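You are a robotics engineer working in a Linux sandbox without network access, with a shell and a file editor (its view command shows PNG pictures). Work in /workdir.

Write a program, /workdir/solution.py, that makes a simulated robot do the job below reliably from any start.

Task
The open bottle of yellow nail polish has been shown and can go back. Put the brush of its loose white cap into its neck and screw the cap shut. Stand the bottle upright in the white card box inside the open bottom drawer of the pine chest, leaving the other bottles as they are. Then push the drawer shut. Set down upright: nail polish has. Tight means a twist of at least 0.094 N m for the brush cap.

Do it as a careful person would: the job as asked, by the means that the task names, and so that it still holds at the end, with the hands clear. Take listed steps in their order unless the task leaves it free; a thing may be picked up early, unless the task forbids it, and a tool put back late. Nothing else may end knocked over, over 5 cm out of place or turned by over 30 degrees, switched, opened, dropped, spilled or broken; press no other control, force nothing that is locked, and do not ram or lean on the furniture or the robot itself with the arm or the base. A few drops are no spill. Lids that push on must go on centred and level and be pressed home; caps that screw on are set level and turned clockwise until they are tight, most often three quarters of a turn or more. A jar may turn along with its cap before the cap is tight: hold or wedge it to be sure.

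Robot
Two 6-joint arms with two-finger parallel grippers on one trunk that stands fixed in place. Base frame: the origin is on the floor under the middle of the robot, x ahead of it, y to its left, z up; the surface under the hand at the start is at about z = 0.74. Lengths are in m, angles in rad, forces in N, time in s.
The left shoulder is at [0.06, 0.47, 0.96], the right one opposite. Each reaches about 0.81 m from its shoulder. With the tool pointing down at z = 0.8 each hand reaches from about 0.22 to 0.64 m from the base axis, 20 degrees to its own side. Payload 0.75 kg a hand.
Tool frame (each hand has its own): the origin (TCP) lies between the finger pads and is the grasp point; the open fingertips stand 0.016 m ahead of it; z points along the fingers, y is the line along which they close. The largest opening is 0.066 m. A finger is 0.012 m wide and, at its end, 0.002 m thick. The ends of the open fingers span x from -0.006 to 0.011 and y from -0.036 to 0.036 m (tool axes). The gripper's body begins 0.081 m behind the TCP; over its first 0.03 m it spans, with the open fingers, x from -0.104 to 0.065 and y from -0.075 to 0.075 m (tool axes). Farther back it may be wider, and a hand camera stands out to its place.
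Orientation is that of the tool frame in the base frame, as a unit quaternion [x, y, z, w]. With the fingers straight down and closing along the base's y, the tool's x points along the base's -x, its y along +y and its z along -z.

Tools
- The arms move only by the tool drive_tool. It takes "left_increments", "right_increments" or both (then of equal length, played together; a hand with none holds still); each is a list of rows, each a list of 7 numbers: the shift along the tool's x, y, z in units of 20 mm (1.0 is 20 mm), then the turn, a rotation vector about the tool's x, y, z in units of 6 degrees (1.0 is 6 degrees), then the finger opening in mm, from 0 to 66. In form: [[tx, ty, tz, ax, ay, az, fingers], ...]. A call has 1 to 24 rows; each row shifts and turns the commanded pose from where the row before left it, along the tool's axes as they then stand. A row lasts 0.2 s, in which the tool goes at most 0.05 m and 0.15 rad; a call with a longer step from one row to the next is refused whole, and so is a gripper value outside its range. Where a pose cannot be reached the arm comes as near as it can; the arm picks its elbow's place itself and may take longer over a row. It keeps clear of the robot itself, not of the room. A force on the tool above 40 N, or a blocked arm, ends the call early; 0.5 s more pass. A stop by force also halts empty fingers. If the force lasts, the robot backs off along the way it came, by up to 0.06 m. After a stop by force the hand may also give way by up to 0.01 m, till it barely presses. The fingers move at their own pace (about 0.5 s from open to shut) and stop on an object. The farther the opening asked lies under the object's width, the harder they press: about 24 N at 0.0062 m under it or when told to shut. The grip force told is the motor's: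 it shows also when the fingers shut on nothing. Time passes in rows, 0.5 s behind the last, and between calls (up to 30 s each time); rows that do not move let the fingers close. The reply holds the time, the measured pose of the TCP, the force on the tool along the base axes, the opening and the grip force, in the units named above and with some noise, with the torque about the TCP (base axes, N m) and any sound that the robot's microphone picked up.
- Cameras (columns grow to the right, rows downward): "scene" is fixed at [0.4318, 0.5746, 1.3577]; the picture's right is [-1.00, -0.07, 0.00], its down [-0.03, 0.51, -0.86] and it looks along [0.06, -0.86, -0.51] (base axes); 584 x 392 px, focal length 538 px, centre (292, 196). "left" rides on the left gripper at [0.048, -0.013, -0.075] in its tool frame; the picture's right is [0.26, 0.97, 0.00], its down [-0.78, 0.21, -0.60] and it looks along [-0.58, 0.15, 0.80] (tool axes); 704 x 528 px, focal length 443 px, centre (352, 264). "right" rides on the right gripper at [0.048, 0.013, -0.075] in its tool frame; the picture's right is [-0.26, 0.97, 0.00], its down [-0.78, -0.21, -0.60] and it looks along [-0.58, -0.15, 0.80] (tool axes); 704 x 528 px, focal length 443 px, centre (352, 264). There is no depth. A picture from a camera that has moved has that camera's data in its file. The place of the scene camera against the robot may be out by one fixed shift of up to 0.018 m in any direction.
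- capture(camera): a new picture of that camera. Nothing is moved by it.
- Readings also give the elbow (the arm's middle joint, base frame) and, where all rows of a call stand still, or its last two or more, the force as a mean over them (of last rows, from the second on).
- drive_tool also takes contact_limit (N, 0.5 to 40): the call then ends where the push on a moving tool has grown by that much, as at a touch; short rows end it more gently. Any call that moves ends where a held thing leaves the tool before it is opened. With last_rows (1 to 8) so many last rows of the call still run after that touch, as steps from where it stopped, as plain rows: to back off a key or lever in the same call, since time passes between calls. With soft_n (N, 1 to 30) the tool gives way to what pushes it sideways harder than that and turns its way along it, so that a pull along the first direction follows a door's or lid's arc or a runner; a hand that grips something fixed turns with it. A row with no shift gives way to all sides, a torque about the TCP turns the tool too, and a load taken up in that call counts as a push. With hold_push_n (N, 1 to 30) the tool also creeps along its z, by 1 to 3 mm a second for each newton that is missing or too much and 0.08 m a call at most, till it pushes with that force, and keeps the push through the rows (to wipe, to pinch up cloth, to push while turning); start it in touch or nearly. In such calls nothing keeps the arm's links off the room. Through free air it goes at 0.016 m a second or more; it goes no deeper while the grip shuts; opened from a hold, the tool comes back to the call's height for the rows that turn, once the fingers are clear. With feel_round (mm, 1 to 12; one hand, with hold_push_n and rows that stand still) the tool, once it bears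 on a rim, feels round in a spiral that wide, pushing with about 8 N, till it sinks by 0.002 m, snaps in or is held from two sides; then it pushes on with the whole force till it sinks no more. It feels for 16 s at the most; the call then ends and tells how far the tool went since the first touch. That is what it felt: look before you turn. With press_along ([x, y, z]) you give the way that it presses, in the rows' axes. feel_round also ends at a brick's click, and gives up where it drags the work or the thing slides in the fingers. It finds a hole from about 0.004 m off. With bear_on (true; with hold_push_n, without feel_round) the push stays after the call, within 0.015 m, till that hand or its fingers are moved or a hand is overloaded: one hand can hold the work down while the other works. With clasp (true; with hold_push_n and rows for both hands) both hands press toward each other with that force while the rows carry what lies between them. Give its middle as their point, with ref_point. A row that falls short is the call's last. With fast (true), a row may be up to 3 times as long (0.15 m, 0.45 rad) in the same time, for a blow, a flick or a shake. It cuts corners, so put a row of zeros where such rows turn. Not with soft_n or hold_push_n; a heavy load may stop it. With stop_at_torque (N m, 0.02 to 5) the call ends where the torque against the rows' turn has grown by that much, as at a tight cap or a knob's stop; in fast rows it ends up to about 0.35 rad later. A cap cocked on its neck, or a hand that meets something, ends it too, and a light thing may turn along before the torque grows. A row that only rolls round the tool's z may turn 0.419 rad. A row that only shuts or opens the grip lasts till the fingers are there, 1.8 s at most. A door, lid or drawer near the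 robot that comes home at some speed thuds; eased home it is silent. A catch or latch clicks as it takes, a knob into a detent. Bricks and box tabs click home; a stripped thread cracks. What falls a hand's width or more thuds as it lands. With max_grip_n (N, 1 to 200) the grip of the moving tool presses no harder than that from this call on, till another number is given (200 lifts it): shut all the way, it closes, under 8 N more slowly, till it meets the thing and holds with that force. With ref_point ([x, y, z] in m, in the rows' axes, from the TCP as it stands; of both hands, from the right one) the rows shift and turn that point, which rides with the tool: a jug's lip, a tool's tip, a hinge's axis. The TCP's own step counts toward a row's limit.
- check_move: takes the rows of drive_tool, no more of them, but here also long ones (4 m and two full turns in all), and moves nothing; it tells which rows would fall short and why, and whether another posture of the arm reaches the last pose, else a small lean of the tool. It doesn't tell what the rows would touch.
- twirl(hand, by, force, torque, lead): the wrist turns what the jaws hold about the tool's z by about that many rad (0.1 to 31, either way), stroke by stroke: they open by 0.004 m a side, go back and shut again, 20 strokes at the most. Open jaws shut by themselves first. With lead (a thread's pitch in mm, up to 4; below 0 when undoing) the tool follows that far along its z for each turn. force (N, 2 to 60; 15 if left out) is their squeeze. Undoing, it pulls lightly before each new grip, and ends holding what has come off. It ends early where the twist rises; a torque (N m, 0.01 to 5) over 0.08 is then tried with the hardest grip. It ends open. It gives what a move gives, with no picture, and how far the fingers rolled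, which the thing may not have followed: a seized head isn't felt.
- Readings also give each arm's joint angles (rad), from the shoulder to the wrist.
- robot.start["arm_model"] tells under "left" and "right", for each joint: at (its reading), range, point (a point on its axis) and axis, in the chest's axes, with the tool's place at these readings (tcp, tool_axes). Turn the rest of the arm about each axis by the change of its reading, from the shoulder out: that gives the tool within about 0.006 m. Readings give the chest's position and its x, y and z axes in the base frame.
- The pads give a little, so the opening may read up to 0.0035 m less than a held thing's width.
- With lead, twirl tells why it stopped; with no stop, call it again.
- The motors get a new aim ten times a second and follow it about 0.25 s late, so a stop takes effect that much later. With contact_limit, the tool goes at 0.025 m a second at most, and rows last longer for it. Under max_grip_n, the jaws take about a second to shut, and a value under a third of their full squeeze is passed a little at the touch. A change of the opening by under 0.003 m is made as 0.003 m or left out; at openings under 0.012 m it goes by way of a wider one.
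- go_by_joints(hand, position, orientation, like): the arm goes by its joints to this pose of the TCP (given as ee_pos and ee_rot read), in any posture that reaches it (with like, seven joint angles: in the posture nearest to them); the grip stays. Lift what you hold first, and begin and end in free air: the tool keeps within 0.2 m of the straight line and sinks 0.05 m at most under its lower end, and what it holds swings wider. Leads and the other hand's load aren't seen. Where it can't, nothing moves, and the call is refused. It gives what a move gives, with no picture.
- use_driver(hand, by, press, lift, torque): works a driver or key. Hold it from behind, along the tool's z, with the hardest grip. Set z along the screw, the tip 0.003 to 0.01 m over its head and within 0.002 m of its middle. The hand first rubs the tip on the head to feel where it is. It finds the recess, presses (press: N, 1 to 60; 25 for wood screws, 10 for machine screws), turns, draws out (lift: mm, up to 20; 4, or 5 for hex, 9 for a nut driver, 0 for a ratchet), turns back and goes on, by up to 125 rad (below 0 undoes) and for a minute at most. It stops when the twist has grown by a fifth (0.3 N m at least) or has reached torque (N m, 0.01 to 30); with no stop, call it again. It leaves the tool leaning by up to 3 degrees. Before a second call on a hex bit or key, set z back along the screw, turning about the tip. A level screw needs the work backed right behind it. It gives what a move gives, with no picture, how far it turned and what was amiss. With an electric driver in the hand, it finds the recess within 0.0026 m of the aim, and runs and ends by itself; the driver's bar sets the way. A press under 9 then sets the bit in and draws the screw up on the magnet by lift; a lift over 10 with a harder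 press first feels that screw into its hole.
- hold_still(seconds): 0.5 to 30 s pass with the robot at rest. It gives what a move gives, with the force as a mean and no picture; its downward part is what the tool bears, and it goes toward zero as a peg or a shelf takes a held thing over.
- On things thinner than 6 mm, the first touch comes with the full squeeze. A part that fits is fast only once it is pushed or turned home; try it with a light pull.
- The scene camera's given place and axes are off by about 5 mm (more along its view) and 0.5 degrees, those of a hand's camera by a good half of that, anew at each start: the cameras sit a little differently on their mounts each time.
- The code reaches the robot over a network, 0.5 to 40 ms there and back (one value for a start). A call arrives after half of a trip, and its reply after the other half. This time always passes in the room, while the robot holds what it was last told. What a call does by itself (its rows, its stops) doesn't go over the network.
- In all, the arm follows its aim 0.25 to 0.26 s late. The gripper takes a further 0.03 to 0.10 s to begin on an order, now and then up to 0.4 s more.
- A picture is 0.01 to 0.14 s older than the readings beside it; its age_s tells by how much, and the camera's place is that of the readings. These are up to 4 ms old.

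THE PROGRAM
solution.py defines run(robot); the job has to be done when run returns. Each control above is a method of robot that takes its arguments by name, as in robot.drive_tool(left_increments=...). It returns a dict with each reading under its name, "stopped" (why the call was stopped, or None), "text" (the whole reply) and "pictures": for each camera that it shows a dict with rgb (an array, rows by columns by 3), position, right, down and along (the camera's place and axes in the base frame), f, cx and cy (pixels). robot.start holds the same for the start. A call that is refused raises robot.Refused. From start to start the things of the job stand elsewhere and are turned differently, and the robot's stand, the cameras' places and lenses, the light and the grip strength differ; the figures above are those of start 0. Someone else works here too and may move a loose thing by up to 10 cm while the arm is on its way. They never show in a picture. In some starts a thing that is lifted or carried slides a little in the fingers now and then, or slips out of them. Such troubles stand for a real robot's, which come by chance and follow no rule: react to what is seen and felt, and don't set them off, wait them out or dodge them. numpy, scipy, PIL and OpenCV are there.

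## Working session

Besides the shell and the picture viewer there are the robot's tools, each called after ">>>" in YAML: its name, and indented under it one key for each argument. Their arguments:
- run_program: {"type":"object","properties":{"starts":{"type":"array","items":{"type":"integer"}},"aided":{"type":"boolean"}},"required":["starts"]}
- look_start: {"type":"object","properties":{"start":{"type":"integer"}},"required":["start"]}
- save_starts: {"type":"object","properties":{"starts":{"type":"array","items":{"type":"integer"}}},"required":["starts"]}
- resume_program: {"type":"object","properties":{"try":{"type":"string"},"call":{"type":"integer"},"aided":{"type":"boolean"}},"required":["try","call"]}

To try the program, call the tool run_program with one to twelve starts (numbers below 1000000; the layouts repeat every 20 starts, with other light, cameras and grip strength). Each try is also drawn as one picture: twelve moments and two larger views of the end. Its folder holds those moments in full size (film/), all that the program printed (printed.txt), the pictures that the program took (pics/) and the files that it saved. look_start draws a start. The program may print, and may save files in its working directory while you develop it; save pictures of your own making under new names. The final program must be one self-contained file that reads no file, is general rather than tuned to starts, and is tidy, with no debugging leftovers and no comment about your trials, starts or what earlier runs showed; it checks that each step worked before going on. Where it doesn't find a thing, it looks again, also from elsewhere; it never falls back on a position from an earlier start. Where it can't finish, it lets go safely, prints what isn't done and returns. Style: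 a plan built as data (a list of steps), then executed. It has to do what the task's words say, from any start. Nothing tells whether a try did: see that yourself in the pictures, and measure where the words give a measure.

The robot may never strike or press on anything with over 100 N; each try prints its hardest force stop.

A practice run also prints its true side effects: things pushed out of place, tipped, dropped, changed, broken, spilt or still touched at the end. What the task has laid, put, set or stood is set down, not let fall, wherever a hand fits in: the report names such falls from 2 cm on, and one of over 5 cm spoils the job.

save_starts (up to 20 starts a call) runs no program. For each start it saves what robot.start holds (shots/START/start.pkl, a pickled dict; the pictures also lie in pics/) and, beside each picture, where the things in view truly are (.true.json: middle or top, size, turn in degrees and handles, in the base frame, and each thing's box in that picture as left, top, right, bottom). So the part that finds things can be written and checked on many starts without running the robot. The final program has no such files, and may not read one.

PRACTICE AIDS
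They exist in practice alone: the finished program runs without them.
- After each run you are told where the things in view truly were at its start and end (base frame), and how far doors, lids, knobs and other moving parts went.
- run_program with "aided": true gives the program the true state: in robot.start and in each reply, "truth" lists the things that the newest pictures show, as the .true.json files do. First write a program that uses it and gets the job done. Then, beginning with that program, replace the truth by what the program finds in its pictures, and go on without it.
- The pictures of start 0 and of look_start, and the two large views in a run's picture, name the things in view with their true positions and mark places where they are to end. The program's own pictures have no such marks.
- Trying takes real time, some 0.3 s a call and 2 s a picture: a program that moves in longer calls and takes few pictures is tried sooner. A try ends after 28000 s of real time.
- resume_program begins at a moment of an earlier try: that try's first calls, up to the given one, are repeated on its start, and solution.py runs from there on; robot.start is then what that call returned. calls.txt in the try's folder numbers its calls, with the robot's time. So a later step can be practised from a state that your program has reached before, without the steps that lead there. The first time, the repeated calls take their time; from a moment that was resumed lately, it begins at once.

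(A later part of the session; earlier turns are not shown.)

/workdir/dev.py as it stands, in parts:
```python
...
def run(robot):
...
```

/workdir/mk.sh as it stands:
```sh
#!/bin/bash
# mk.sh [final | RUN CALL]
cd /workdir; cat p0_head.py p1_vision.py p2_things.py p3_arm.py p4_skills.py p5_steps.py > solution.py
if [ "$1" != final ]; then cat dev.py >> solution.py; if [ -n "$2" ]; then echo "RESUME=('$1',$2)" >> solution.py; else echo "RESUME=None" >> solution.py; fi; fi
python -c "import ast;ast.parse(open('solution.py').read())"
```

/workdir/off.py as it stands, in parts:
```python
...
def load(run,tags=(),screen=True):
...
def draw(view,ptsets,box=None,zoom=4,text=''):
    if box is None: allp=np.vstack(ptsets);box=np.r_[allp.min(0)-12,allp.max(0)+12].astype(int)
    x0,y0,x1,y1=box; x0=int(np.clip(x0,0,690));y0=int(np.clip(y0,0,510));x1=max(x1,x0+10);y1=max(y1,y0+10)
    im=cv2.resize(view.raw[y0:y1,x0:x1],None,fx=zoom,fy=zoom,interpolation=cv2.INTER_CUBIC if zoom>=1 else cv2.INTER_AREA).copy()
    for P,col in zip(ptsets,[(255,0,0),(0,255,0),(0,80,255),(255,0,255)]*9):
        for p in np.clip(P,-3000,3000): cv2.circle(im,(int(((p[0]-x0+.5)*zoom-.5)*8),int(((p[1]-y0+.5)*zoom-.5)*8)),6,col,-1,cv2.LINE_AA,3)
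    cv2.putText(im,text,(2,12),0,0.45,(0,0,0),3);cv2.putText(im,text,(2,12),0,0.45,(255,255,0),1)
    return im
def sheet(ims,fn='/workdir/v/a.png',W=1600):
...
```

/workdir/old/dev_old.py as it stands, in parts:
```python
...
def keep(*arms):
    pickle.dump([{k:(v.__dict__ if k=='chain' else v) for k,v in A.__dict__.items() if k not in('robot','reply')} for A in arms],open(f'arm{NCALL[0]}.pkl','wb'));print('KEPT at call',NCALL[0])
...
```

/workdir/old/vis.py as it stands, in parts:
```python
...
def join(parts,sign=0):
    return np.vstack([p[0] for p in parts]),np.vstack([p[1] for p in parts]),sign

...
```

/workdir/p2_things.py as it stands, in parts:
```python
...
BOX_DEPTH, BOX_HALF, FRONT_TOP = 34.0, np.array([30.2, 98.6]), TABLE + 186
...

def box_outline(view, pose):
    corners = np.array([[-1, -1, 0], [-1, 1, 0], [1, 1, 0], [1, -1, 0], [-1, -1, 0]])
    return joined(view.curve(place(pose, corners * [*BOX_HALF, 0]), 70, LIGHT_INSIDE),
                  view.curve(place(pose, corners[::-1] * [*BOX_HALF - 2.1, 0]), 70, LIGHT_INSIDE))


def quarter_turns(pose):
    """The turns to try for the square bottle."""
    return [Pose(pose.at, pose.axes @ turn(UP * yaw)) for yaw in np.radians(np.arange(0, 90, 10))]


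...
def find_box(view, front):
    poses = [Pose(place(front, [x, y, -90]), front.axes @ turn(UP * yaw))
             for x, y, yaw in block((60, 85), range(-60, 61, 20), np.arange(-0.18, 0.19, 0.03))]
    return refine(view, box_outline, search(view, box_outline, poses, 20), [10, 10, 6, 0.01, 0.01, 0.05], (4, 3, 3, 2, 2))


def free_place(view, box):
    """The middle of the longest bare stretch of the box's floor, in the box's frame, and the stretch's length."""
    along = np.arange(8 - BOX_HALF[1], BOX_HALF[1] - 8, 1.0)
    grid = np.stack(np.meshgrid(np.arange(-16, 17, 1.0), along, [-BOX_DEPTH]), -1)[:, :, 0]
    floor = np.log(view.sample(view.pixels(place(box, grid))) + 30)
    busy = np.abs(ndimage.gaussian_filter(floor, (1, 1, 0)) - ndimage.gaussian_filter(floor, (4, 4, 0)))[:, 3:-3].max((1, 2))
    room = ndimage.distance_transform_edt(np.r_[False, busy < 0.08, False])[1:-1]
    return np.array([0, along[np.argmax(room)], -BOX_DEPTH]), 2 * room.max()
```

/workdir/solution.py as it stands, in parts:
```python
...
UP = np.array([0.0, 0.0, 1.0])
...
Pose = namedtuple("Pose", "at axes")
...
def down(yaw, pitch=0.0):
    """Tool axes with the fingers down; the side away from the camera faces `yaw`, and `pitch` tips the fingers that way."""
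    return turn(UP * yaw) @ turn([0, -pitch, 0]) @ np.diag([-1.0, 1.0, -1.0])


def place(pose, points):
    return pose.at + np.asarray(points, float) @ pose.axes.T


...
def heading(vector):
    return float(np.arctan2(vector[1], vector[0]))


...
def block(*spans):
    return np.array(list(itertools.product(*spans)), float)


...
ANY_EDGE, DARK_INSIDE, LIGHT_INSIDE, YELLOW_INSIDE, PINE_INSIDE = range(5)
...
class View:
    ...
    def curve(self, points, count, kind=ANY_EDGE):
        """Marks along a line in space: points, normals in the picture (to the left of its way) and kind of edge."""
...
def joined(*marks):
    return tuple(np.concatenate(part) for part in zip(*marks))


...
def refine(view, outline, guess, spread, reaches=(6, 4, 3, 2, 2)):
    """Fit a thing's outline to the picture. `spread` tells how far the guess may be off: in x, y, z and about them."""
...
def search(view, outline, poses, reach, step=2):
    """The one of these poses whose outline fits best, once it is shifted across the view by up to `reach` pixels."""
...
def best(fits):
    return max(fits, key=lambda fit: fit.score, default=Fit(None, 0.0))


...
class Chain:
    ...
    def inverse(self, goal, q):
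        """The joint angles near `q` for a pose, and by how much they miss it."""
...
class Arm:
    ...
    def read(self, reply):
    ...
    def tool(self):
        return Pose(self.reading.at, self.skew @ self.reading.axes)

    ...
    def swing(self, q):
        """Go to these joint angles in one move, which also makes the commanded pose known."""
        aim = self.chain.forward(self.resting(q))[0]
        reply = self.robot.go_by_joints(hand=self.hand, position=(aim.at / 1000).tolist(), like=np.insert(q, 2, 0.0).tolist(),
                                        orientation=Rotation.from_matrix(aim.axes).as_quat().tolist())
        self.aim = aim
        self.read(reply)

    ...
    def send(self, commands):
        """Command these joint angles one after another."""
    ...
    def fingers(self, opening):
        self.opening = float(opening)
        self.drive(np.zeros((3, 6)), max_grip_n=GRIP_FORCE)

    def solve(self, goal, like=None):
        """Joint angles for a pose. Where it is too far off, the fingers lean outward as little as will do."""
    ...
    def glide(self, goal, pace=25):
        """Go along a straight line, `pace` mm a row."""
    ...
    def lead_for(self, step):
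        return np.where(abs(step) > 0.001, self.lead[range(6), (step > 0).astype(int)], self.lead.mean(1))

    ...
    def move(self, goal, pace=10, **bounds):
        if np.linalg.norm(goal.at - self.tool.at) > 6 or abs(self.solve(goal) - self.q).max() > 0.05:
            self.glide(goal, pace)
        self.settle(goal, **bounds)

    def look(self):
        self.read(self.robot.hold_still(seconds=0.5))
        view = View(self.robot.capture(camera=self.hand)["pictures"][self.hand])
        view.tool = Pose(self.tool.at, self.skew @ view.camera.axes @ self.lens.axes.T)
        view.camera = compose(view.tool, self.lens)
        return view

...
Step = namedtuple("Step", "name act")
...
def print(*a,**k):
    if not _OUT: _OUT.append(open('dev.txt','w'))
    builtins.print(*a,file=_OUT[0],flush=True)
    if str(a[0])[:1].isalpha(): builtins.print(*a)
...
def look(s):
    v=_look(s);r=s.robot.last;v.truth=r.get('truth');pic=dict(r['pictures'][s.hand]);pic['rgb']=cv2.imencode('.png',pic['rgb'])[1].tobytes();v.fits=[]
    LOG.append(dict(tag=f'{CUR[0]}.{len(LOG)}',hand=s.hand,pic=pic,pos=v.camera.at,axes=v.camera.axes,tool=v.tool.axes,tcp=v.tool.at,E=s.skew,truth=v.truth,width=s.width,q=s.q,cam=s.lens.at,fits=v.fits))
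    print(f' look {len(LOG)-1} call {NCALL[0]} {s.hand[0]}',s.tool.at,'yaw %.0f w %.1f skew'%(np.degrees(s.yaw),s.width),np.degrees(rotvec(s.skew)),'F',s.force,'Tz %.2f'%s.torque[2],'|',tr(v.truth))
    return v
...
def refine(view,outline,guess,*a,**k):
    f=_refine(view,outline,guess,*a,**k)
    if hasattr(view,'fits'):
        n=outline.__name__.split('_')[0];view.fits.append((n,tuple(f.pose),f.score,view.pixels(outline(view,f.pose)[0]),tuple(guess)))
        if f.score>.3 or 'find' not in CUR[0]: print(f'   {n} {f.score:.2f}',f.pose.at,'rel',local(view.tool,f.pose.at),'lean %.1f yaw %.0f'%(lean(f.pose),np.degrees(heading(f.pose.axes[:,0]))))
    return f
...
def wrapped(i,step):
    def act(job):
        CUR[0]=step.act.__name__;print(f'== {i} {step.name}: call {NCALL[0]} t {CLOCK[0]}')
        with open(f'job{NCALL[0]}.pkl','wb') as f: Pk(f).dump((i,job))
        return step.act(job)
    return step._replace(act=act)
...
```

```bash
cd /workdir && python - <<'E'
import re
s=open('p2_things.py').read()
old=s[s.index('def box_outline'):s.index('def quarter_turns')]
s=s.replace(old,'''def box_outline(view, pose):
    corners = np.array([[-1, -1, 0], [-1, 1, 0], [1, 1, 0], [1, -1, 0], [-1, -1, 0]])
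    rims = place(pose, corners * [*BOX_HALF, 0]), place(pose, corners[::-1] * [*BOX_HALF - 2.1, 0])
    return joined(*[view.curve(rim[i:i + 2], 20, LIGHT_INSIDE) for rim in rims for i in range(4)])


''')
old=s[s.index('    return refine(view, box_outline, search'):s.index('def free_place')]
s=s.replace(old,'''    return spot_box(view, search(view, box_outline, poses, 20))


def spot_box(view, guess):
    return best(refine(view, box_outline, Pose(place(guess, shift), guess.axes), [10, 10, 6, 0.01, 0.01, 0.05], (4, 3, 3, 2, 2))
                for shift in block((-4, 0, 4), range(-21, 22, 3), [0]))


''')
open('p2_things.py','w').write(s)
E
cat > x1.py <<'E'
def shut(job):
    arm = job.right
    arm.glide(Pose(place(job.front, [-110, -60, 90]), down(0)), pace=40)
    arm.fingers(0)
    print('grip',arm.robot.last['right_grasp_force'])
    axes, way = down(heading(job.front.axes[:, 0]), 1.4), job.front.axes[:, 0]
    start = place(job.front, [-45, -65, -45])
    arm.swing(arm.solve(Pose(start - way * 30 + UP * 120, axes), like=(0.6, 0.6, 2.5, 0.8, -1.4, 0)))
    arm.move(Pose(start, axes), across=3, along=3, degrees=2)
    q = arm.q
    import random
    slow=random.SystemRandom().choice([0.5,0.8,1.2,1.6,2.2]);pushed=0;stops=0;out=[]
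    while pushed<330 and stops<4:
        pace=4 if pushed<235 else slow
        ds=pushed+pace*np.arange(1,13 if pace==4 else 25);pushed=ds[-1]
        path = [q := arm.chain.inverse(Pose(start + way * d, arm.skew.T @ axes), q)[0] for d in ds]
        try: arm.send([step + arm.lead_for(np.sign(path[-1] - path[0])) for step in path])
        except Stopped:
            stops+=1;pushed=(arm.tool.at-start)@way;out.append('STOP')
            arm.aim=arm.reading
            if pushed>265: stops=9
        out.append('%d/%d/%d'%((arm.tool.at-start)@way,-arm.force@way,np.linalg.norm(arm.force)))
    print('slow',slow,*out)
    arm.shift(-way * 60, pace=10)
    arm.look()
PLAN=[PLAN[0],PLAN[1],wrapped(2,Step('shut',shut))]
E
./mk.sh && cat x1.py >> solution.py
```

```text
(no output)
```

>>> run_program:
  starts: [100,101,102,103,104,105,106,107]
  aided: true

```text
start 100: the program ran to its end; ended at 75 s after 35 calls; force stops 1, the hardest at 64 N; side effects: none; picture: runs/021_start100/film.png
truly, at the start (base frame, m): nail polish bottle middle [0.3, -0.036, 0.765], turned 10.0 degrees; bottom drawer middle [0.643, -0.248, 0.831], slid to 0.253 (shut 0.0, open 0.27); brush cap middle [0.517, -0.279, 0.84], turned -94.0 degrees; brush cap middle [0.545, -0.271, 0.84], turned -94.0 degrees; brush cap middle [0.545, -0.362, 0.836], turned -60.0 degrees; brush cap middle [0.33, 0.0, 0.769], turned -90.0 degrees; nail polish bottle middle [0.545, -0.271, 0.827], turned -94.0 degrees; brush cap middle [0.581, -0.319, 0.833], turned -120.0 degrees; brush cap middle [0.592, -0.266, 0.843], turned -98.0 degrees; brush cap middle [0.589, -0.294, 0.833], turned -50.0 degrees; brush cap middle [0.594, -0.362, 0.833], turned -90.0 degrees; brush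 cap middle [0.605, -0.239, 0.843], turned -90.0 degrees; brush cap middle [0.607, -0.313, 0.833], turned -90.0 degrees; brush cap middle [0.595, -0.211, 0.843], turned -80.0 degrees; card box middle [0.535, -0.202, 0.818], turned -93.0 degrees; nail polish bottle middle [0.581, -0.319, 0.822], turned -120.0 degrees
truly, at the end (base frame, m): nail polish bottle middle [0.3, -0.036, 0.765], turned 10.0 degrees; bottom drawer middle [0.896, -0.248, 0.831], slid to -0.0 (shut 0.0, open 0.27); brush cap middle [0.64, -0.495, 0.78], turned -90.0 degrees; brush cap middle [0.57, -0.495, 0.78], turned -90.0 degrees; gel polish bottle middle [0.64, -0.495, 0.765], turned -90.0 degrees; top coat bottle middle [0.57, -0.495, 0.765], turned -90.0 degrees; middle drawer middle [0.896, -0.248, 0.985], slid to 0.0 (shut 0.0, open 0.27); brush cap middle [0.46, 0.42, 0.779], turned -90.0 degrees; brush cap middle [0.49, 0.365, 0.779], turned -90.0 degrees; practice nail middle [0.46, -0.5, 0.753], turned -90.0 degrees; settled polish bottle middle [0.46, 0.42, 0.765], turned -90.0 degrees; settled polish bottle middle [0.49, 0.365, 0.765], turned -90.0 degrees; face cloth middle [0.302, 0.538, 0.743], its own corners [[0.18, 0.64, 0.744], [0.198, 0.424, 0.743], [0.417, 0.44, 0.743], [0.4, 0.657, 0.743]], 100% lying open; top drawer middle [0.896, -0.248, 1.139], slid to 0.0 (shut 0.0, open 0.27); brush cap middle [0.33, 0.0, 0.769], turned -90.0 degrees; mix key middle [0.573, 0.436, 0.78], slid to -0.0 (shut 0.0, open 0.002)
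truly, parts that move: bottom drawer slides from 0 (shut) to 270 (open) mm: 253 at the start, -0 to 253 on the way, -0 at the end; middle drawer slides from 0 (shut) to 270 (open) mm: 0 at the start, 0 to 0 on the way, 0 at the end; top drawer slides from 0 (shut) to 270 (open) mm: 0 at the start, 0 to 0 on the way, 0 at the end; mix key slides from 0 (shut) to 2 (open) mm: -0 at the start, -0 to -0 on the way, -0 at the end
grip 22.5
STOP stopped in row 9 (right hand): the force on the tool passed its limit at 64 N (the readings are from after the stop); the commanded pose is now the measured one
slow 0.5 46/20/23 94/20/23 142/22/25 191/23/26 239/26/28 250/25/27 263/27/29 274/27/29 STOP 277/4/5
END call 35 t 75.0

start 101: the program ran to its end; ended at 71 s after 34 calls; force stops 1, the hardest at 40 N; side effects: none; picture: runs/021_start101/film.png
truly, at the start (base frame, m): nail polish bottle middle [0.233, -0.009, 0.765], turned 99.0 degrees; white card box top [0.536, -0.202, 0.802], turned -93.0 degrees; bottom drawer middle [0.643, -0.247, 0.831], slid to 0.253 (shut 0.0, open 0.27); brush cap middle [0.33, 0.0, 0.769], turned -90.0 degrees; swatch plate middle [0.45, 0.04, 0.745], turned -90.0 degrees; brush cap middle [0.517, -0.279, 0.84], turned -94.0 degrees; brush cap middle [0.545, -0.362, 0.836], turned -60.0 degrees; brush cap middle [0.545, -0.271, 0.84], turned -94.0 degrees; nail polish bottle middle [0.517, -0.279, 0.827], turned -94.0 degrees; buffing block middle [0.53, 0.04, 0.752], turned -86.0 degrees; brush cap middle [0.552, -0.125, 0.84], turned -94.0 degrees; brush cap middle [0.581, -0.319, 0.833], turned -120.0 degrees; brush cap middle [0.592, -0.266, 0.843], turned -98.0 degrees; brush cap middle [0.589,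 -0.294, 0.833], turned -50.0 degrees; nail polish bottle middle [0.545, -0.362, 0.823], turned -60.0 degrees; nail polish bottle middle [0.545, -0.271, 0.827], turned -94.0 degrees
truly, at the end (base frame, m): nail polish bottle middle [0.233, -0.009, 0.765], turned 99.0 degrees; bottom drawer middle [0.896, -0.247, 0.831], slid to -0.0 (shut 0.0, open 0.27); brush cap middle [0.64, -0.495, 0.78], turned -90.0 degrees; middle drawer middle [0.896, -0.247, 0.985], slid to 0.0 (shut 0.0, open 0.27); brush cap middle [0.46, 0.42, 0.779], turned -90.0 degrees; brush cap middle [0.49, 0.365, 0.779], turned -90.0 degrees; thirty second key middle [0.745, -0.622, 0.828], slid to -0.0 (shut 0.0, open 0.002); settled polish bottle middle [0.46, 0.42, 0.765], turned -90.0 degrees; settled polish bottle middle [0.49, 0.365, 0.765], turned -90.0 degrees; practice nail middle [0.46, -0.56, 0.753], turned -90.0 degrees; face cloth middle [0.302, 0.538, 0.743], its own corners [[0.18, 0.64, 0.744], [0.198, 0.424, 0.743], [0.417, 0.44, 0.743], [0.4, 0.657, 0.743]], 100% lying open; top drawer middle [0.896, -0.247, 1.139], slid to 0.0 (shut 0.0, open 0.27); practice nail middle [0.46, -0.62, 0.753], turned -90.0 degrees; mix key middle [0.573, 0.436, 0.78], slid to -0.0 (shut 0.0, open 0.002); brush cap middle [0.33, 0.0, 0.769], turned -90.0 degrees; gel lamp middle [0.787, -0.68, 0.784], turned -90.0 degrees
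truly, parts that move: bottom drawer slides from 0 (shut) to 270 (open) mm: 253 at the start, -0 to 253 on the way, -0 at the end; middle drawer slides from 0 (shut) to 270 (open) mm: 0 at the start, 0 to 0 on the way, 0 at the end; thirty second key slides from 0 (shut) to 2 (open) mm: -0 at the start, -0 to -0 on the way, -0 at the end; top drawer slides from 0 (shut) to 270 (open) mm: 0 at the start, 0 to 0 on the way, 0 at the end; mix key slides from 0 (shut) to 2 (open) mm: -0 at the start, -0 to -0 on the way, -0 at the end
grip 10.5
STOP stopped in row 19 (right hand): the force on the tool passed its limit at 40 N (the readings are from after the stop); the commanded pose is now the measured one
slow 0.8 43/20/24 91/22/25 139/23/25 185/24/26 234/25/27 253/28/30 273/28/30 STOP 285/11/12
END call 34 t 70.9

start 102: the program ran to its end; ended at 70 s after 34 calls; force stops 1, the hardest at 49 N; side effects: none; picture: runs/021_start102/film.png
truly, at the start (base frame, m): nail polish bottle middle [0.275, 0.09, 0.765], turned 34.0 degrees; white card box top [0.485, -0.152, 0.802], turned -93.0 degrees; bottom drawer middle [0.593, -0.198, 0.831], slid to 0.253 (shut 0.0, open 0.27); brush cap middle [0.467, -0.229, 0.84], turned -94.0 degrees; brush cap middle [0.28, 0.05, 0.769], turned -90.0 degrees; brush cap middle [0.495, -0.221, 0.84], turned -94.0 degrees; nail polish bottle middle [0.467, -0.229, 0.827], turned -94.0 degrees; brush cap middle [0.495, -0.312, 0.836], turned -60.0 degrees; swatch plate middle [0.4, 0.09, 0.745], turned -90.0 degrees; brush cap middle [0.542, -0.216, 0.843], turned -98.0 degrees; nail polish bottle middle [0.495, -0.221, 0.827], turned -94.0 degrees; brush cap middle [0.545, -0.161, 0.843], turned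 -80.0 degrees; brush cap middle [0.531, -0.269, 0.833], turned -120.0 degrees; brush cap middle [0.539, -0.244, 0.833], turned -50.0 degrees; brush cap middle [0.555, -0.189, 0.843], turned -90.0 degrees; card box middle [0.485, -0.152, 0.818], turned -93.0 degrees
truly, at the end (base frame, m): nail polish bottle middle [0.275, 0.09, 0.765], turned 34.0 degrees; bottom drawer middle [0.846, -0.198, 0.831], slid to -0.0 (shut 0.0, open 0.27); brush cap middle [0.59, -0.445, 0.78], turned -90.0 degrees; gel polish bottle middle [0.59, -0.445, 0.765], turned -90.0 degrees; brush cap middle [0.52, -0.445, 0.78], turned -90.0 degrees; middle drawer middle [0.846, -0.198, 0.985], slid to 0.0 (shut 0.0, open 0.27); brush cap middle [0.44, 0.415, 0.779], turned -90.0 degrees; brush cap middle [0.41, 0.47, 0.779], turned -90.0 degrees; practice nail middle [0.41, -0.45, 0.753], turned -90.0 degrees; settled polish bottle middle [0.44, 0.415, 0.765], turned -90.0 degrees; settled polish bottle middle [0.41, 0.47, 0.765], turned -90.0 degrees; brush cap middle [0.28, 0.05, 0.769], turned -90.0 degrees; nail dryer middle [0.522, 0.29, 0.802], turned -90.0 degrees; swatch plate middle [0.4, 0.09, 0.745], turned -90.0 degrees; top drawer middle [0.846, -0.198, 1.139], slid to 0.0 (shut 0.0, open 0.27); mix key middle [0.523, 0.486, 0.78], slid to -0.0 (shut 0.0, open 0.002)
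truly, parts that move: bottom drawer slides from 0 (shut) to 270 (open) mm: 253 at the start, -0 to 253 on the way, -0 at the end; middle drawer slides from 0 (shut) to 270 (open) mm: 0 at the start, 0 to 0 on the way, 0 at the end; top drawer slides from 0 (shut) to 270 (open) mm: 0 at the start, 0 to 0 on the way, 0 at the end; mix key slides from 0 (shut) to 2 (open) mm: -0 at the start, -0 to -0 on the way, -0 at the end
grip 15.9
STOP stopped in row 24 (right hand): the force on the tool passed its limit at 49 N (the readings are from after the stop); the commanded pose is now the measured one
slow 0.5 44/18/23 92/19/23 141/22/25 190/23/27 238/25/28 250/26/29 262/26/29 STOP 273/8/8
END call 34 t 69.6

start 103: the program ran to its end; ended at 21 s after 16 calls; force stops 0; side effects: none; picture: runs/021_start103/film.png
truly, at the start (base frame, m): nail polish bottle middle [0.323, -0.094, 0.765], turned 21.0 degrees; bottom drawer middle [0.593, -0.248, 0.831], slid to 0.253 (shut 0.0, open 0.27); brush cap middle [0.495, -0.362, 0.836], turned -60.0 degrees; brush cap middle [0.28, 0.0, 0.769], turned -90.0 degrees; brush cap middle [0.467, -0.279, 0.84], turned -94.0 degrees; brush cap middle [0.544, -0.362, 0.833], turned -90.0 degrees; nail polish bottle middle [0.495, -0.362, 0.823], turned -60.0 degrees; swatch plate middle [0.4, 0.04, 0.745], turned -90.0 degrees; brush cap middle [0.531, -0.319, 0.833], turned -120.0 degrees; brush cap middle [0.495, -0.271, 0.84], turned -94.0 degrees; brush cap middle [0.539, -0.294, 0.833], turned -50.0 degrees; brush cap middle [0.576, -0.344, 0.834], turned -90.0 degrees; brush cap middle [0.557, -0.313, 0.833], turned -90.0 degrees; brush cap middle [0.6, -0.378, 0.838], turned -90.0 degrees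; buffing block middle [0.48, 0.04, 0.752], turned -86.0 degrees; brush cap middle [0.542, -0.266, 0.843], turned -98.0 degrees
truly, at the end (base frame, m): nail polish bottle middle [0.323, -0.094, 0.765], turned 21.0 degrees; bottom drawer middle [0.593, -0.248, 0.831], slid to 0.253 (shut 0.0, open 0.27); brush cap middle [0.44, 0.365, 0.779], turned -90.0 degrees; brush cap middle [0.41, 0.42, 0.779], turned -90.0 degrees; settled polish bottle middle [0.44, 0.365, 0.765], turned -90.0 degrees; settled polish bottle middle [0.41, 0.42, 0.765], turned -90.0 degrees; brush cap middle [0.495, -0.362, 0.836], turned -60.0 degrees; brush cap middle [0.52, -0.495, 0.78], turned -90.0 degrees; practice nail middle [0.41, -0.56, 0.753], turned -90.0 degrees; practice nail middle [0.41, -0.5, 0.753], turned -90.0 degrees; practice nail middle [0.41, -0.62, 0.753], turned -90.0 degrees; face cloth middle [0.252, 0.538, 0.743], its own corners [[0.13, 0.64, 0.744], [0.148, 0.424, 0.743], [0.367, 0.44, 0.743], [0.35, 0.657, 0.743]], 100% lying open; nail polish bottle middle [0.495, -0.362, 0.823], turned -60.0 degrees; brush cap middle [0.544, -0.362, 0.833], turned -90.0 degrees; nail dryer middle [0.522, 0.24, 0.802], turned -90.0 degrees; mix key middle [0.523, 0.436, 0.78], slid to -0.0 (shut 0.0, open 0.002)
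truly, parts that move: bottom drawer slides from 0 (shut) to 270 (open) mm: 253 at the start, 253 to 253 on the way, 253 at the end; mix key slides from 0 (shut) to 2 (open) mm: -0 at the start, -0 to -0 on the way, -0 at the end
CRASH in find_drawer                           ~~~~^^^^^^^^^^^^^^^^^^^^^^^^^^^^^^^^^^^^^^^^^^^^
  File "solution.py", line 579, in sure
    check(fit.score > score, f"the {name} is not seen where it should be")
    ~~~~~^^^^^^^^^^^^^^^^^^^^^^^^^^^^^^^^^^^^^^^^^^^^^^^^^^^^^^^^^^^^^^^^^
  File "solution.py", line 575, in check
    raise Trouble(trouble)
<run_path>.Trouble: the drawer is not seen where it should be

END call 16 t 20.9

start 104: the program ran to its end; ended at 69 s after 34 calls; force stops 1, the hardest at 40 N; side effects: none; picture: runs/021_start104/film.png
truly, at the start (base frame, m): nail polish bottle middle [0.231, -0.069, 0.765], turned -34.0 degrees; bottom drawer middle [0.643, -0.297, 0.831], slid to 0.253 (shut 0.0, open 0.27); brush cap middle [0.33, -0.05, 0.769], turned -90.0 degrees; brush cap middle [0.517, -0.329, 0.84], turned -94.0 degrees; brush cap middle [0.545, -0.321, 0.84], turned -94.0 degrees; brush cap middle [0.545, -0.412, 0.836], turned -60.0 degrees; nail polish bottle middle [0.517, -0.329, 0.827], turned -94.0 degrees; swatch plate middle [0.45, -0.01, 0.745], turned -90.0 degrees; nail polish bottle middle [0.545, -0.321, 0.827], turned -94.0 degrees; nail polish bottle middle [0.545, -0.412, 0.823], turned -60.0 degrees; brush cap middle [0.581, -0.369, 0.833], turned -120.0 degrees; brush cap middle [0.592, -0.316, 0.843], turned -98.0 degrees; brush cap middle [0.589, -0.344, 0.833], turned -50.0 degrees; card box middle [0.536, -0.252, 0.818], turned -93.0 degrees; brush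 cap middle [0.594, -0.412, 0.833], turned -90.0 degrees; buffing block middle [0.53, -0.01, 0.752], turned -86.0 degrees
truly, at the end (base frame, m): nail polish bottle middle [0.231, -0.069, 0.765], turned -34.0 degrees; bottom drawer middle [0.896, -0.297, 0.831], slid to -0.0 (shut 0.0, open 0.27); brush cap middle [0.64, -0.545, 0.78], turned -90.0 degrees; middle drawer middle [0.896, -0.297, 0.985], slid to 0.0 (shut 0.0, open 0.27); brush cap middle [0.46, 0.37, 0.779], turned -90.0 degrees; settled polish bottle middle [0.46, 0.37, 0.765], turned -90.0 degrees; face cloth middle [0.302, 0.488, 0.743], its own corners [[0.18, 0.59, 0.744], [0.198, 0.374, 0.743], [0.417, 0.39, 0.743], [0.4, 0.607, 0.743]], 100% lying open; practice nail middle [0.46, -0.55, 0.753], turned -90.0 degrees; top drawer middle [0.896, -0.297, 1.139], slid to 0.0 (shut 0.0, open 0.27); mix key middle [0.573, 0.386, 0.78], slid to -0.0 (shut 0.0, open 0.002); nail dryer middle [0.572, 0.19, 0.802], turned -90.0 degrees; buffing block middle [0.53, -0.01, 0.752], turned -86.0 degrees; gel lamp middle [0.787, -0.73, 0.784], turned -90.0 degrees; gel lamp tray middle [0.754, -0.73, 0.752], slid to 0.0 (shut 0.0, open 0.115); mixer cup middle [0.632, 0.41, 0.796], turned to 0.0 degrees (shut 0.0, open 360.0); polish mixer middle [0.62, 0.41, 0.761], turned -90.0 degrees
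truly, parts that move: bottom drawer slides from 0 (shut) to 270 (open) mm: 253 at the start, -0 to 253 on the way, -0 at the end; mix key slides from 0 (shut) to 2 (open) mm: -0 at the start, -0 to -0 on the way, -0 at the end; middle drawer slides from 0 (shut) to 270 (open) mm: 0 at the start, 0 to 0 on the way, 0 at the end; top drawer slides from 0 (shut) to 270 (open) mm: 0 at the start, 0 to 0 on the way, 0 at the end; gel lamp tray slides from 0 (shut) to 115 (open) mm: 0 at the start, 0 to 0 on the way, 0 at the end; mixer cup turns from 0 (shut) to 360 (open) degrees: 0 at the start, 0 to 0 on the way, 0 at the end
grip 18.6
STOP stopped in row 12 (right hand): the force on the tool passed its limit at 40 N (the readings are from after the stop); the commanded pose is now the measured one
slow 0.8 45/20/23 92/22/24 140/22/24 187/23/25 235/25/27 255/24/26 275/26/28 STOP 282/6/7
END call 34 t 69.0

start 105: the program ran to its end; ended at 68 s after 35 calls; force stops 1, the hardest at 55 N; side effects: none; picture: runs/021_start105/film.png
truly, at the start (base frame, m): nail polish bottle middle [0.389, -0.05, 0.765], turned -116.0 degrees; white card box top [0.535, -0.152, 0.802], turned -93.0 degrees; bottom drawer middle [0.643, -0.198, 0.831], slid to 0.253 (shut 0.0, open 0.27); brush cap middle [0.33, 0.05, 0.769], turned -90.0 degrees; brush cap middle [0.517, -0.229, 0.84], turned -94.0 degrees; brush cap middle [0.552, -0.075, 0.84], turned -94.0 degrees; swatch plate middle [0.45, 0.09, 0.745], turned -90.0 degrees; brush cap middle [0.545, -0.221, 0.84], turned -94.0 degrees; nail polish bottle middle [0.517, -0.229, 0.827], turned -94.0 degrees; nail polish bottle middle [0.552, -0.075, 0.827], turned -94.0 degrees; brush cap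 middle [0.545, -0.312, 0.836], turned -60.0 degrees; nail polish bottle middle [0.545, -0.221, 0.827], turned -94.0 degrees; brush cap middle [0.592, -0.216, 0.843], turned -98.0 degrees; card box middle [0.535, -0.152, 0.818], turned -93.0 degrees; buffing block middle [0.53, 0.09, 0.752], turned -86.0 degrees; brush cap middle [0.595, -0.161, 0.843], turned -80.0 degrees
truly, at the end (base frame, m): nail polish bottle middle [0.389, -0.05, 0.765], turned -116.0 degrees; bottom drawer middle [0.896, -0.198, 0.831], slid to -0.0 (shut 0.0, open 0.27); middle drawer middle [0.896, -0.198, 0.985], slid to 0.0 (shut 0.0, open 0.27); brush cap middle [0.49, 0.415, 0.779], turned -90.0 degrees; brush cap middle [0.46, 0.47, 0.779], turned -90.0 degrees; settled polish bottle middle [0.49, 0.415, 0.765], turned -90.0 degrees; settled polish bottle middle [0.46, 0.47, 0.765], turned -90.0 degrees; brush cap middle [0.33, 0.05, 0.769], turned -90.0 degrees; top drawer middle [0.896, -0.198, 1.139], slid to 0.0 (shut 0.0, open 0.27); swatch plate middle [0.45, 0.09, 0.745], turned -90.0 degrees; nail dryer middle [0.572, 0.29, 0.802], turned -90.0 degrees; face cloth middle [0.302, 0.588, 0.743], its own corners [[0.18, 0.69, 0.744], [0.198, 0.474, 0.743], [0.417, 0.49, 0.743], [0.4, 0.707, 0.743]], 100% lying open; buffing block middle [0.53, 0.09, 0.752], turned -86.0 degrees; mix key middle [0.573, 0.486, 0.78], slid to -0.0 (shut 0.0, open 0.002); nail dryer switch middle [0.605, 0.24, 0.758], turned to -11.0 degrees (shut -11.0, open 11.0); mixer cup middle [0.632, 0.51, 0.796], turned to 0.0 degrees (shut 0.0, open 360.0)
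truly, parts that move: bottom drawer slides from 0 (shut) to 270 (open) mm: 253 at the start, -0 to 253 on the way, -0 at the end; middle drawer slides from 0 (shut) to 270 (open) mm: 0 at the start, 0 to 0 on the way, 0 at the end; top drawer slides from 0 (shut) to 270 (open) mm: 0 at the start, 0 to 0 on the way, 0 at the end; mix key slides from 0 (shut) to 2 (open) mm: -0 at the start, -0 to -0 on the way, -0 at the end; nail dryer switch turns from -11 (shut) to 11 (open) degrees: -11 at the start, -11 to -11 on the way, -11 at the end; mixer cup turns from 0 (shut) to 360 (open) degrees: 0 at the start, 0 to 0 on the way, 0 at the end
grip 23.5
STOP stopped in row 5 (right hand): the force on the tool passed its limit at 55 N (the readings are from after the stop); the commanded pose is now the measured one
slow 0.8 46/21/26 93/23/27 142/24/28 190/26/30 238/27/31 258/28/31 276/29/32 STOP 279/12/13
END call 35 t 67.8

start 106: the program ran to its end; ended at 80 s after 36 calls; force stops 1, the hardest at 40 N; side effects: none; picture: runs/021_start106/film.png
truly, at the start (base frame, m): nail polish bottle middle [0.398, -0.026, 0.765], turned 155.0 degrees; white card box top [0.535, -0.202, 0.802], turned -93.0 degrees; bottom drawer middle [0.643, -0.248, 0.831], slid to 0.253 (shut 0.0, open 0.27); brush cap middle [0.33, 0.0, 0.769], turned -90.0 degrees; swatch plate middle [0.45, 0.04, 0.745], turned -90.0 degrees; brush cap middle [0.552, -0.125, 0.84], turned -94.0 degrees; buffing block middle [0.53, 0.04, 0.752], turned -86.0 degrees; brush cap middle [0.517, -0.279, 0.84], turned -94.0 degrees; brush cap middle [0.616, -0.122, 0.843], turned -70.0 degrees; brush cap middle [0.601, -0.153, 0.843], turned -105.0 degrees; brush cap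 middle [0.545, -0.271, 0.84], turned -94.0 degrees; card box middle [0.535, -0.202, 0.818], turned -93.0 degrees; nail polish bottle middle [0.517, -0.279, 0.827], turned -94.0 degrees; nail polish bottle middle [0.601, -0.153, 0.824], turned -105.0 degrees; brush cap middle [0.545, -0.362, 0.836], turned -60.0 degrees; brush cap middle [0.611, -0.182, 0.843], turned -85.0 degrees
truly, at the end (base frame, m): nail polish bottle middle [0.398, -0.026, 0.765], turned 155.0 degrees; bottom drawer middle [0.896, -0.248, 0.831], slid to -0.0 (shut 0.0, open 0.27); brush cap middle [0.64, -0.495, 0.78], turned -90.0 degrees; brush cap middle [0.57, -0.495, 0.78], turned -90.0 degrees; gel polish bottle middle [0.64, -0.495, 0.765], turned -90.0 degrees; middle drawer middle [0.896, -0.248, 0.985], slid to 0.0 (shut 0.0, open 0.27); brush cap middle [0.46, 0.42, 0.779], turned -90.0 degrees; brush cap middle [0.49, 0.365, 0.779], turned -90.0 degrees; settled polish bottle middle [0.46, 0.42, 0.765], turned -90.0 degrees; settled polish bottle middle [0.49, 0.365, 0.765], turned -90.0 degrees; face cloth middle [0.302, 0.538, 0.743], its own corners [[0.18, 0.64, 0.744], [0.198, 0.424, 0.743], [0.417, 0.44, 0.743], [0.4, 0.657, 0.743]], 100% lying open; thirty second key middle [0.745, -0.622, 0.828], slid to -0.0 (shut 0.0, open 0.002); practice nail middle [0.46, -0.56, 0.753], turned -90.0 degrees; top drawer middle [0.896, -0.248, 1.139], slid to 0.0 (shut 0.0, open 0.27); sixty second key middle [0.745, -0.652, 0.828], slid to -0.0 (shut 0.0, open 0.002); brush cap middle [0.33, 0.0, 0.769], turned -90.0 degrees
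truly, parts that move: bottom drawer slides from 0 (shut) to 270 (open) mm: 253 at the start, -0 to 253 on the way, -0 at the end; middle drawer slides from 0 (shut) to 270 (open) mm: 0 at the start, 0 to 0 on the way, 0 at the end; thirty second key slides from 0 (shut) to 2 (open) mm: -0 at the start, -0 to -0 on the way, -0 at the end; top drawer slides from 0 (shut) to 270 (open) mm: 0 at the start, 0 to 0 on the way, 0 at the end; sixty second key slides from 0 (shut) to 2 (open) mm: -0 at the start, -0 to -0 on the way, -0 at the end
grip 15.5
STOP stopped in row 5 (right hand): the force on the tool passed its limit at 40 N (the readings are from after the stop); the commanded pose is now the measured one
slow 0.5 44/22/24 91/22/25 140/24/27 187/25/26 235/25/28 249/27/29 261/26/28 273/27/29 285/31/33 STOP 285/10/10
END call 36 t 80.2

start 107: the program ran to its end; ended at 76 s after 39 calls; force stops 1, the hardest at 40 N; side effects: none; picture: runs/021_start107/film.png
truly, at the start (base frame, m): nail polish bottle middle [0.277, -0.081, 0.765], turned 40.0 degrees; white card box top [0.535, -0.202, 0.802], turned -93.0 degrees; bottom drawer middle [0.643, -0.248, 0.831], slid to 0.253 (shut 0.0, open 0.27); brush cap middle [0.33, 0.0, 0.769], turned -90.0 degrees; brush cap middle [0.545, -0.362, 0.836], turned -60.0 degrees; brush cap middle [0.517, -0.279, 0.84], turned -94.0 degrees; brush cap middle [0.545, -0.271, 0.84], turned -94.0 degrees; nail polish bottle middle [0.545, -0.362, 0.823], turned -60.0 degrees; brush cap middle [0.594, -0.362, 0.833], turned -90.0 degrees; brush cap middle [0.581, -0.319, 0.833], turned -120.0 degrees; nail polish bottle middle [0.517, -0.279, 0.827], turned -94.0 degrees; brush cap middle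 [0.589, -0.294, 0.833], turned -50.0 degrees; brush cap middle [0.592, -0.266, 0.843], turned -98.0 degrees; brush cap middle [0.607, -0.313, 0.833], turned -90.0 degrees; nail polish bottle middle [0.545, -0.271, 0.827], turned -94.0 degrees; brush cap middle [0.626, -0.344, 0.834], turned -90.0 degrees
truly, at the end (base frame, m): nail polish bottle middle [0.277, -0.081, 0.765], turned 40.0 degrees; bottom drawer middle [0.896, -0.248, 0.831], slid to -0.0 (shut 0.0, open 0.27); brush cap middle [0.64, -0.495, 0.78], turned -90.0 degrees; brush cap middle [0.57, -0.495, 0.78], turned -90.0 degrees; gel polish bottle middle [0.64, -0.495, 0.765], turned -90.0 degrees; top coat bottle middle [0.57, -0.495, 0.765], turned -90.0 degrees; middle drawer middle [0.896, -0.248, 0.985], slid to 0.0 (shut 0.0, open 0.27); brush cap middle [0.46, 0.42, 0.779], turned -90.0 degrees; brush cap middle [0.49, 0.365, 0.779], turned -90.0 degrees; settled polish bottle middle [0.46, 0.42, 0.765], turned -90.0 degrees; practice nail middle [0.46, -0.5, 0.753], turned -90.0 degrees; settled polish bottle middle [0.49, 0.365, 0.765], turned -90.0 degrees; face cloth middle [0.302, 0.538, 0.743], its own corners [[0.18, 0.64, 0.744], [0.198, 0.424, 0.743], [0.417, 0.44, 0.743], [0.4, 0.657, 0.743]], 100% lying open; practice nail middle [0.46, -0.56, 0.753], turned -90.0 degrees; top drawer middle [0.896, -0.248, 1.139], slid to 0.0 (shut 0.0, open 0.27); sixty second key middle [0.745, -0.652, 0.828], slid to -0.0 (shut 0.0, open 0.002)
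truly, parts that move: bottom drawer slides from 0 (shut) to 270 (open) mm: 253 at the start, -0 to 253 on the way, -0 at the end; middle drawer slides from 0 (shut) to 270 (open) mm: 0 at the start, 0 to 0 on the way, 0 at the end; top drawer slides from 0 (shut) to 270 (open) mm: 0 at the start, 0 to 0 on the way, 0 at the end; sixty second key slides from 0 (shut) to 2 (open) mm: -0 at the start, -0 to -0 on the way, -0 at the end
grip 11.2
STOP stopped in row 14 (right hand): the force on the tool passed its limit at 40 N (the readings are from after the stop); the commanded pose is now the measured one
slow 1.2 44/21/23 92/22/25 141/23/26 189/23/26 235/26/28 266/26/29 STOP 279/2/3
END call 39 t 75.7
```

```bash
cd /workdir && for s in 100 101 102 103 104 105 106 107; do echo $s $(grep -h "front\|lambda" runs/021_start$s/dev.txt | awk '{print $2}') ; grep -h "look [45] " runs/021_start$s/dev.txt | head -1 | cut -c1-110; done; cat runs/021_start103/dev.txt | cut -c1-150 | head -20; cat > sh.py <<'E'
# sh.py run zoom box|all tag...
from off import *
run,zoom,box,*tags=sys.argv[1:];ims=[]
for r in run.split(','):
  for v in load(r):
    if tags and not any(v.tag.startswith(t) or v.tag.split('.')[1]==t for t in tags): continue
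    F=v.e['fits'];keep={}
    for f in F:
        if f[0] not in keep or f[2]>keep[f[0]][2]: keep[f[0]]=f
    F=list(keep.values());P=[f[3] for f in F]
    b=(0,0,704,528) if box=='all' else (None if box=='fit' and P else eval(box) if box!='fit' else (0,0,704,528))
    ims.append(draw(v,P,b,float(zoom),v.tag[-12:]+' '+' '.join('%s %.2f'%(f[0][:3],f[2]) for f in F)))
sheet(ims)
E
python sh.py 021_start103 1.1 all find_drawer
```

```text
100 0.99 0.91 0.96 0.94 0.93
 look 4 call 19 r [ 411.2 -227.5 1065.3] yaw 90 w 66.0 skew [-0.3  1.7  0. ] F [-4.8 -2.7 -4.7] Tz -0.07 | B[3
101 1.00 0.90 0.94 0.95 0.95
 look 4 call 19 r [ 407.5 -229.2 1060.5] yaw 90 w 66.0 skew [ 3.4 -1.8  0. ] F [ 0.3  1.  -1.4] Tz 0.03 | B[23
102 0.99 0.76 0.98 0.96 0.93
 look 4 call 19 r [ 358.4 -176.7 1062.7] yaw 90 w 65.9 skew [1.2 3.4 0. ] F [-6.8 -6.2 -5.7] Tz -0.02 | B[275 
103 0.94 0.79 0.89
104 0.81 0.89 0.94 0.95 0.94
 look 4 call 19 r [ 406.5 -278.  1063.7] yaw 90 w 66.0 skew [-0.2  0.1 -0. ] F [4.6 3.3 4.3] Tz -0.01 | B[231 
105 0.97 0.89 0.95 0.96 0.93
 look 4 call 19 r [ 407.4 -180.1 1062.4] yaw 90 w 66.0 skew [1.5 0.7 0. ] F [-4.8 -5.4 -4.9] Tz -0.02 | B[389 
106 0.82 0.92 0.96 0.95 0.96
 look 4 call 19 r [ 410.4 -227.3 1063.5] yaw 90 w 65.9 skew [-2.4 -0.9  0. ] F [8.9 6.4 7. ] Tz 0.02 | B[398 -
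107 0.90 0.81 0.77 0.75 1.00 0.95 0.93
 look 4 call 19 r [ 338.8 -400.  1119.8] yaw 68 w 65.9 skew [0. 0. 0.] F [3.7 1.8 2.3] Tz -0.01 | B[277 -81 76
== 0 get the hands ready: call 0 t 0
 look 0 call 5 l [278.2 311.1 989.7] yaw 34 w 66.0 skew [0. 0. 0.] F [-4.9  2.9 -4.2] Tz 0.00 | B[323 -94 765] y21.0 t0
   <lambda> 0.94 [277.6 311.1 987.4] rel [0.5 0.3 2.3] lean 179.8 yaw -146
 look 1 call 10 r [ 299.9 -170.1 1047.3] yaw 90 w 66.0 skew [0. 0. 0.] F [5.2 8.1 5.9] Tz -0.06 | B[323 -94 765] y21.0 t0 C[280   0 769] y-90.0 t0
   <lambda> 0.79 [ 298.3 -169.8 1045.7] rel [-0.6  1.6  1.5] lean 168.0 yaw -90
== 1 find the drawer: call 10 t 13.5
 look 2 call 13 r [ 391.2 -328.9 1096.1] yaw 90 w 66.0 skew [0. 0. 0.] F [10.7  5.7  6.2] Tz 0.03 | B[323 -94 765] y21.0 t0
   front 0.89 [ 417.9 -401.   920.4] rel [ 33.5 -28.2 186.7] lean 2.3 yaw -2
 look 3 call 16 r [ 348.6 -535.1 1062. ] yaw 90 w 66.0 skew [-1.6 -1.6  0. ] F [ 5.5 -1.8  2.6] Tz 0.07 | B[323 -94 765] y21.0 t0
CRASH in find_drawer                           ~~~~^^^^^^^^^^^^^^^^^^^^^^^^^^^^^^^^^^^^^^^^^^^^
  File "solution.py", line 579, in sure
    check(fit.score > score, f"the {name} is not seen where it should be")
    ~~~~~^^^^^^^^^^^^^^^^^^^^^^^^^^^^^^^^^^^^^^^^^^^^^^^^^^^^^^^^^^^^^^^^^
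  File "solution.py", line 575, in check
    raise Trouble(trouble)
<run_path>.Trouble: the drawer is not seen where it should be

END call 16 t 20.9
```

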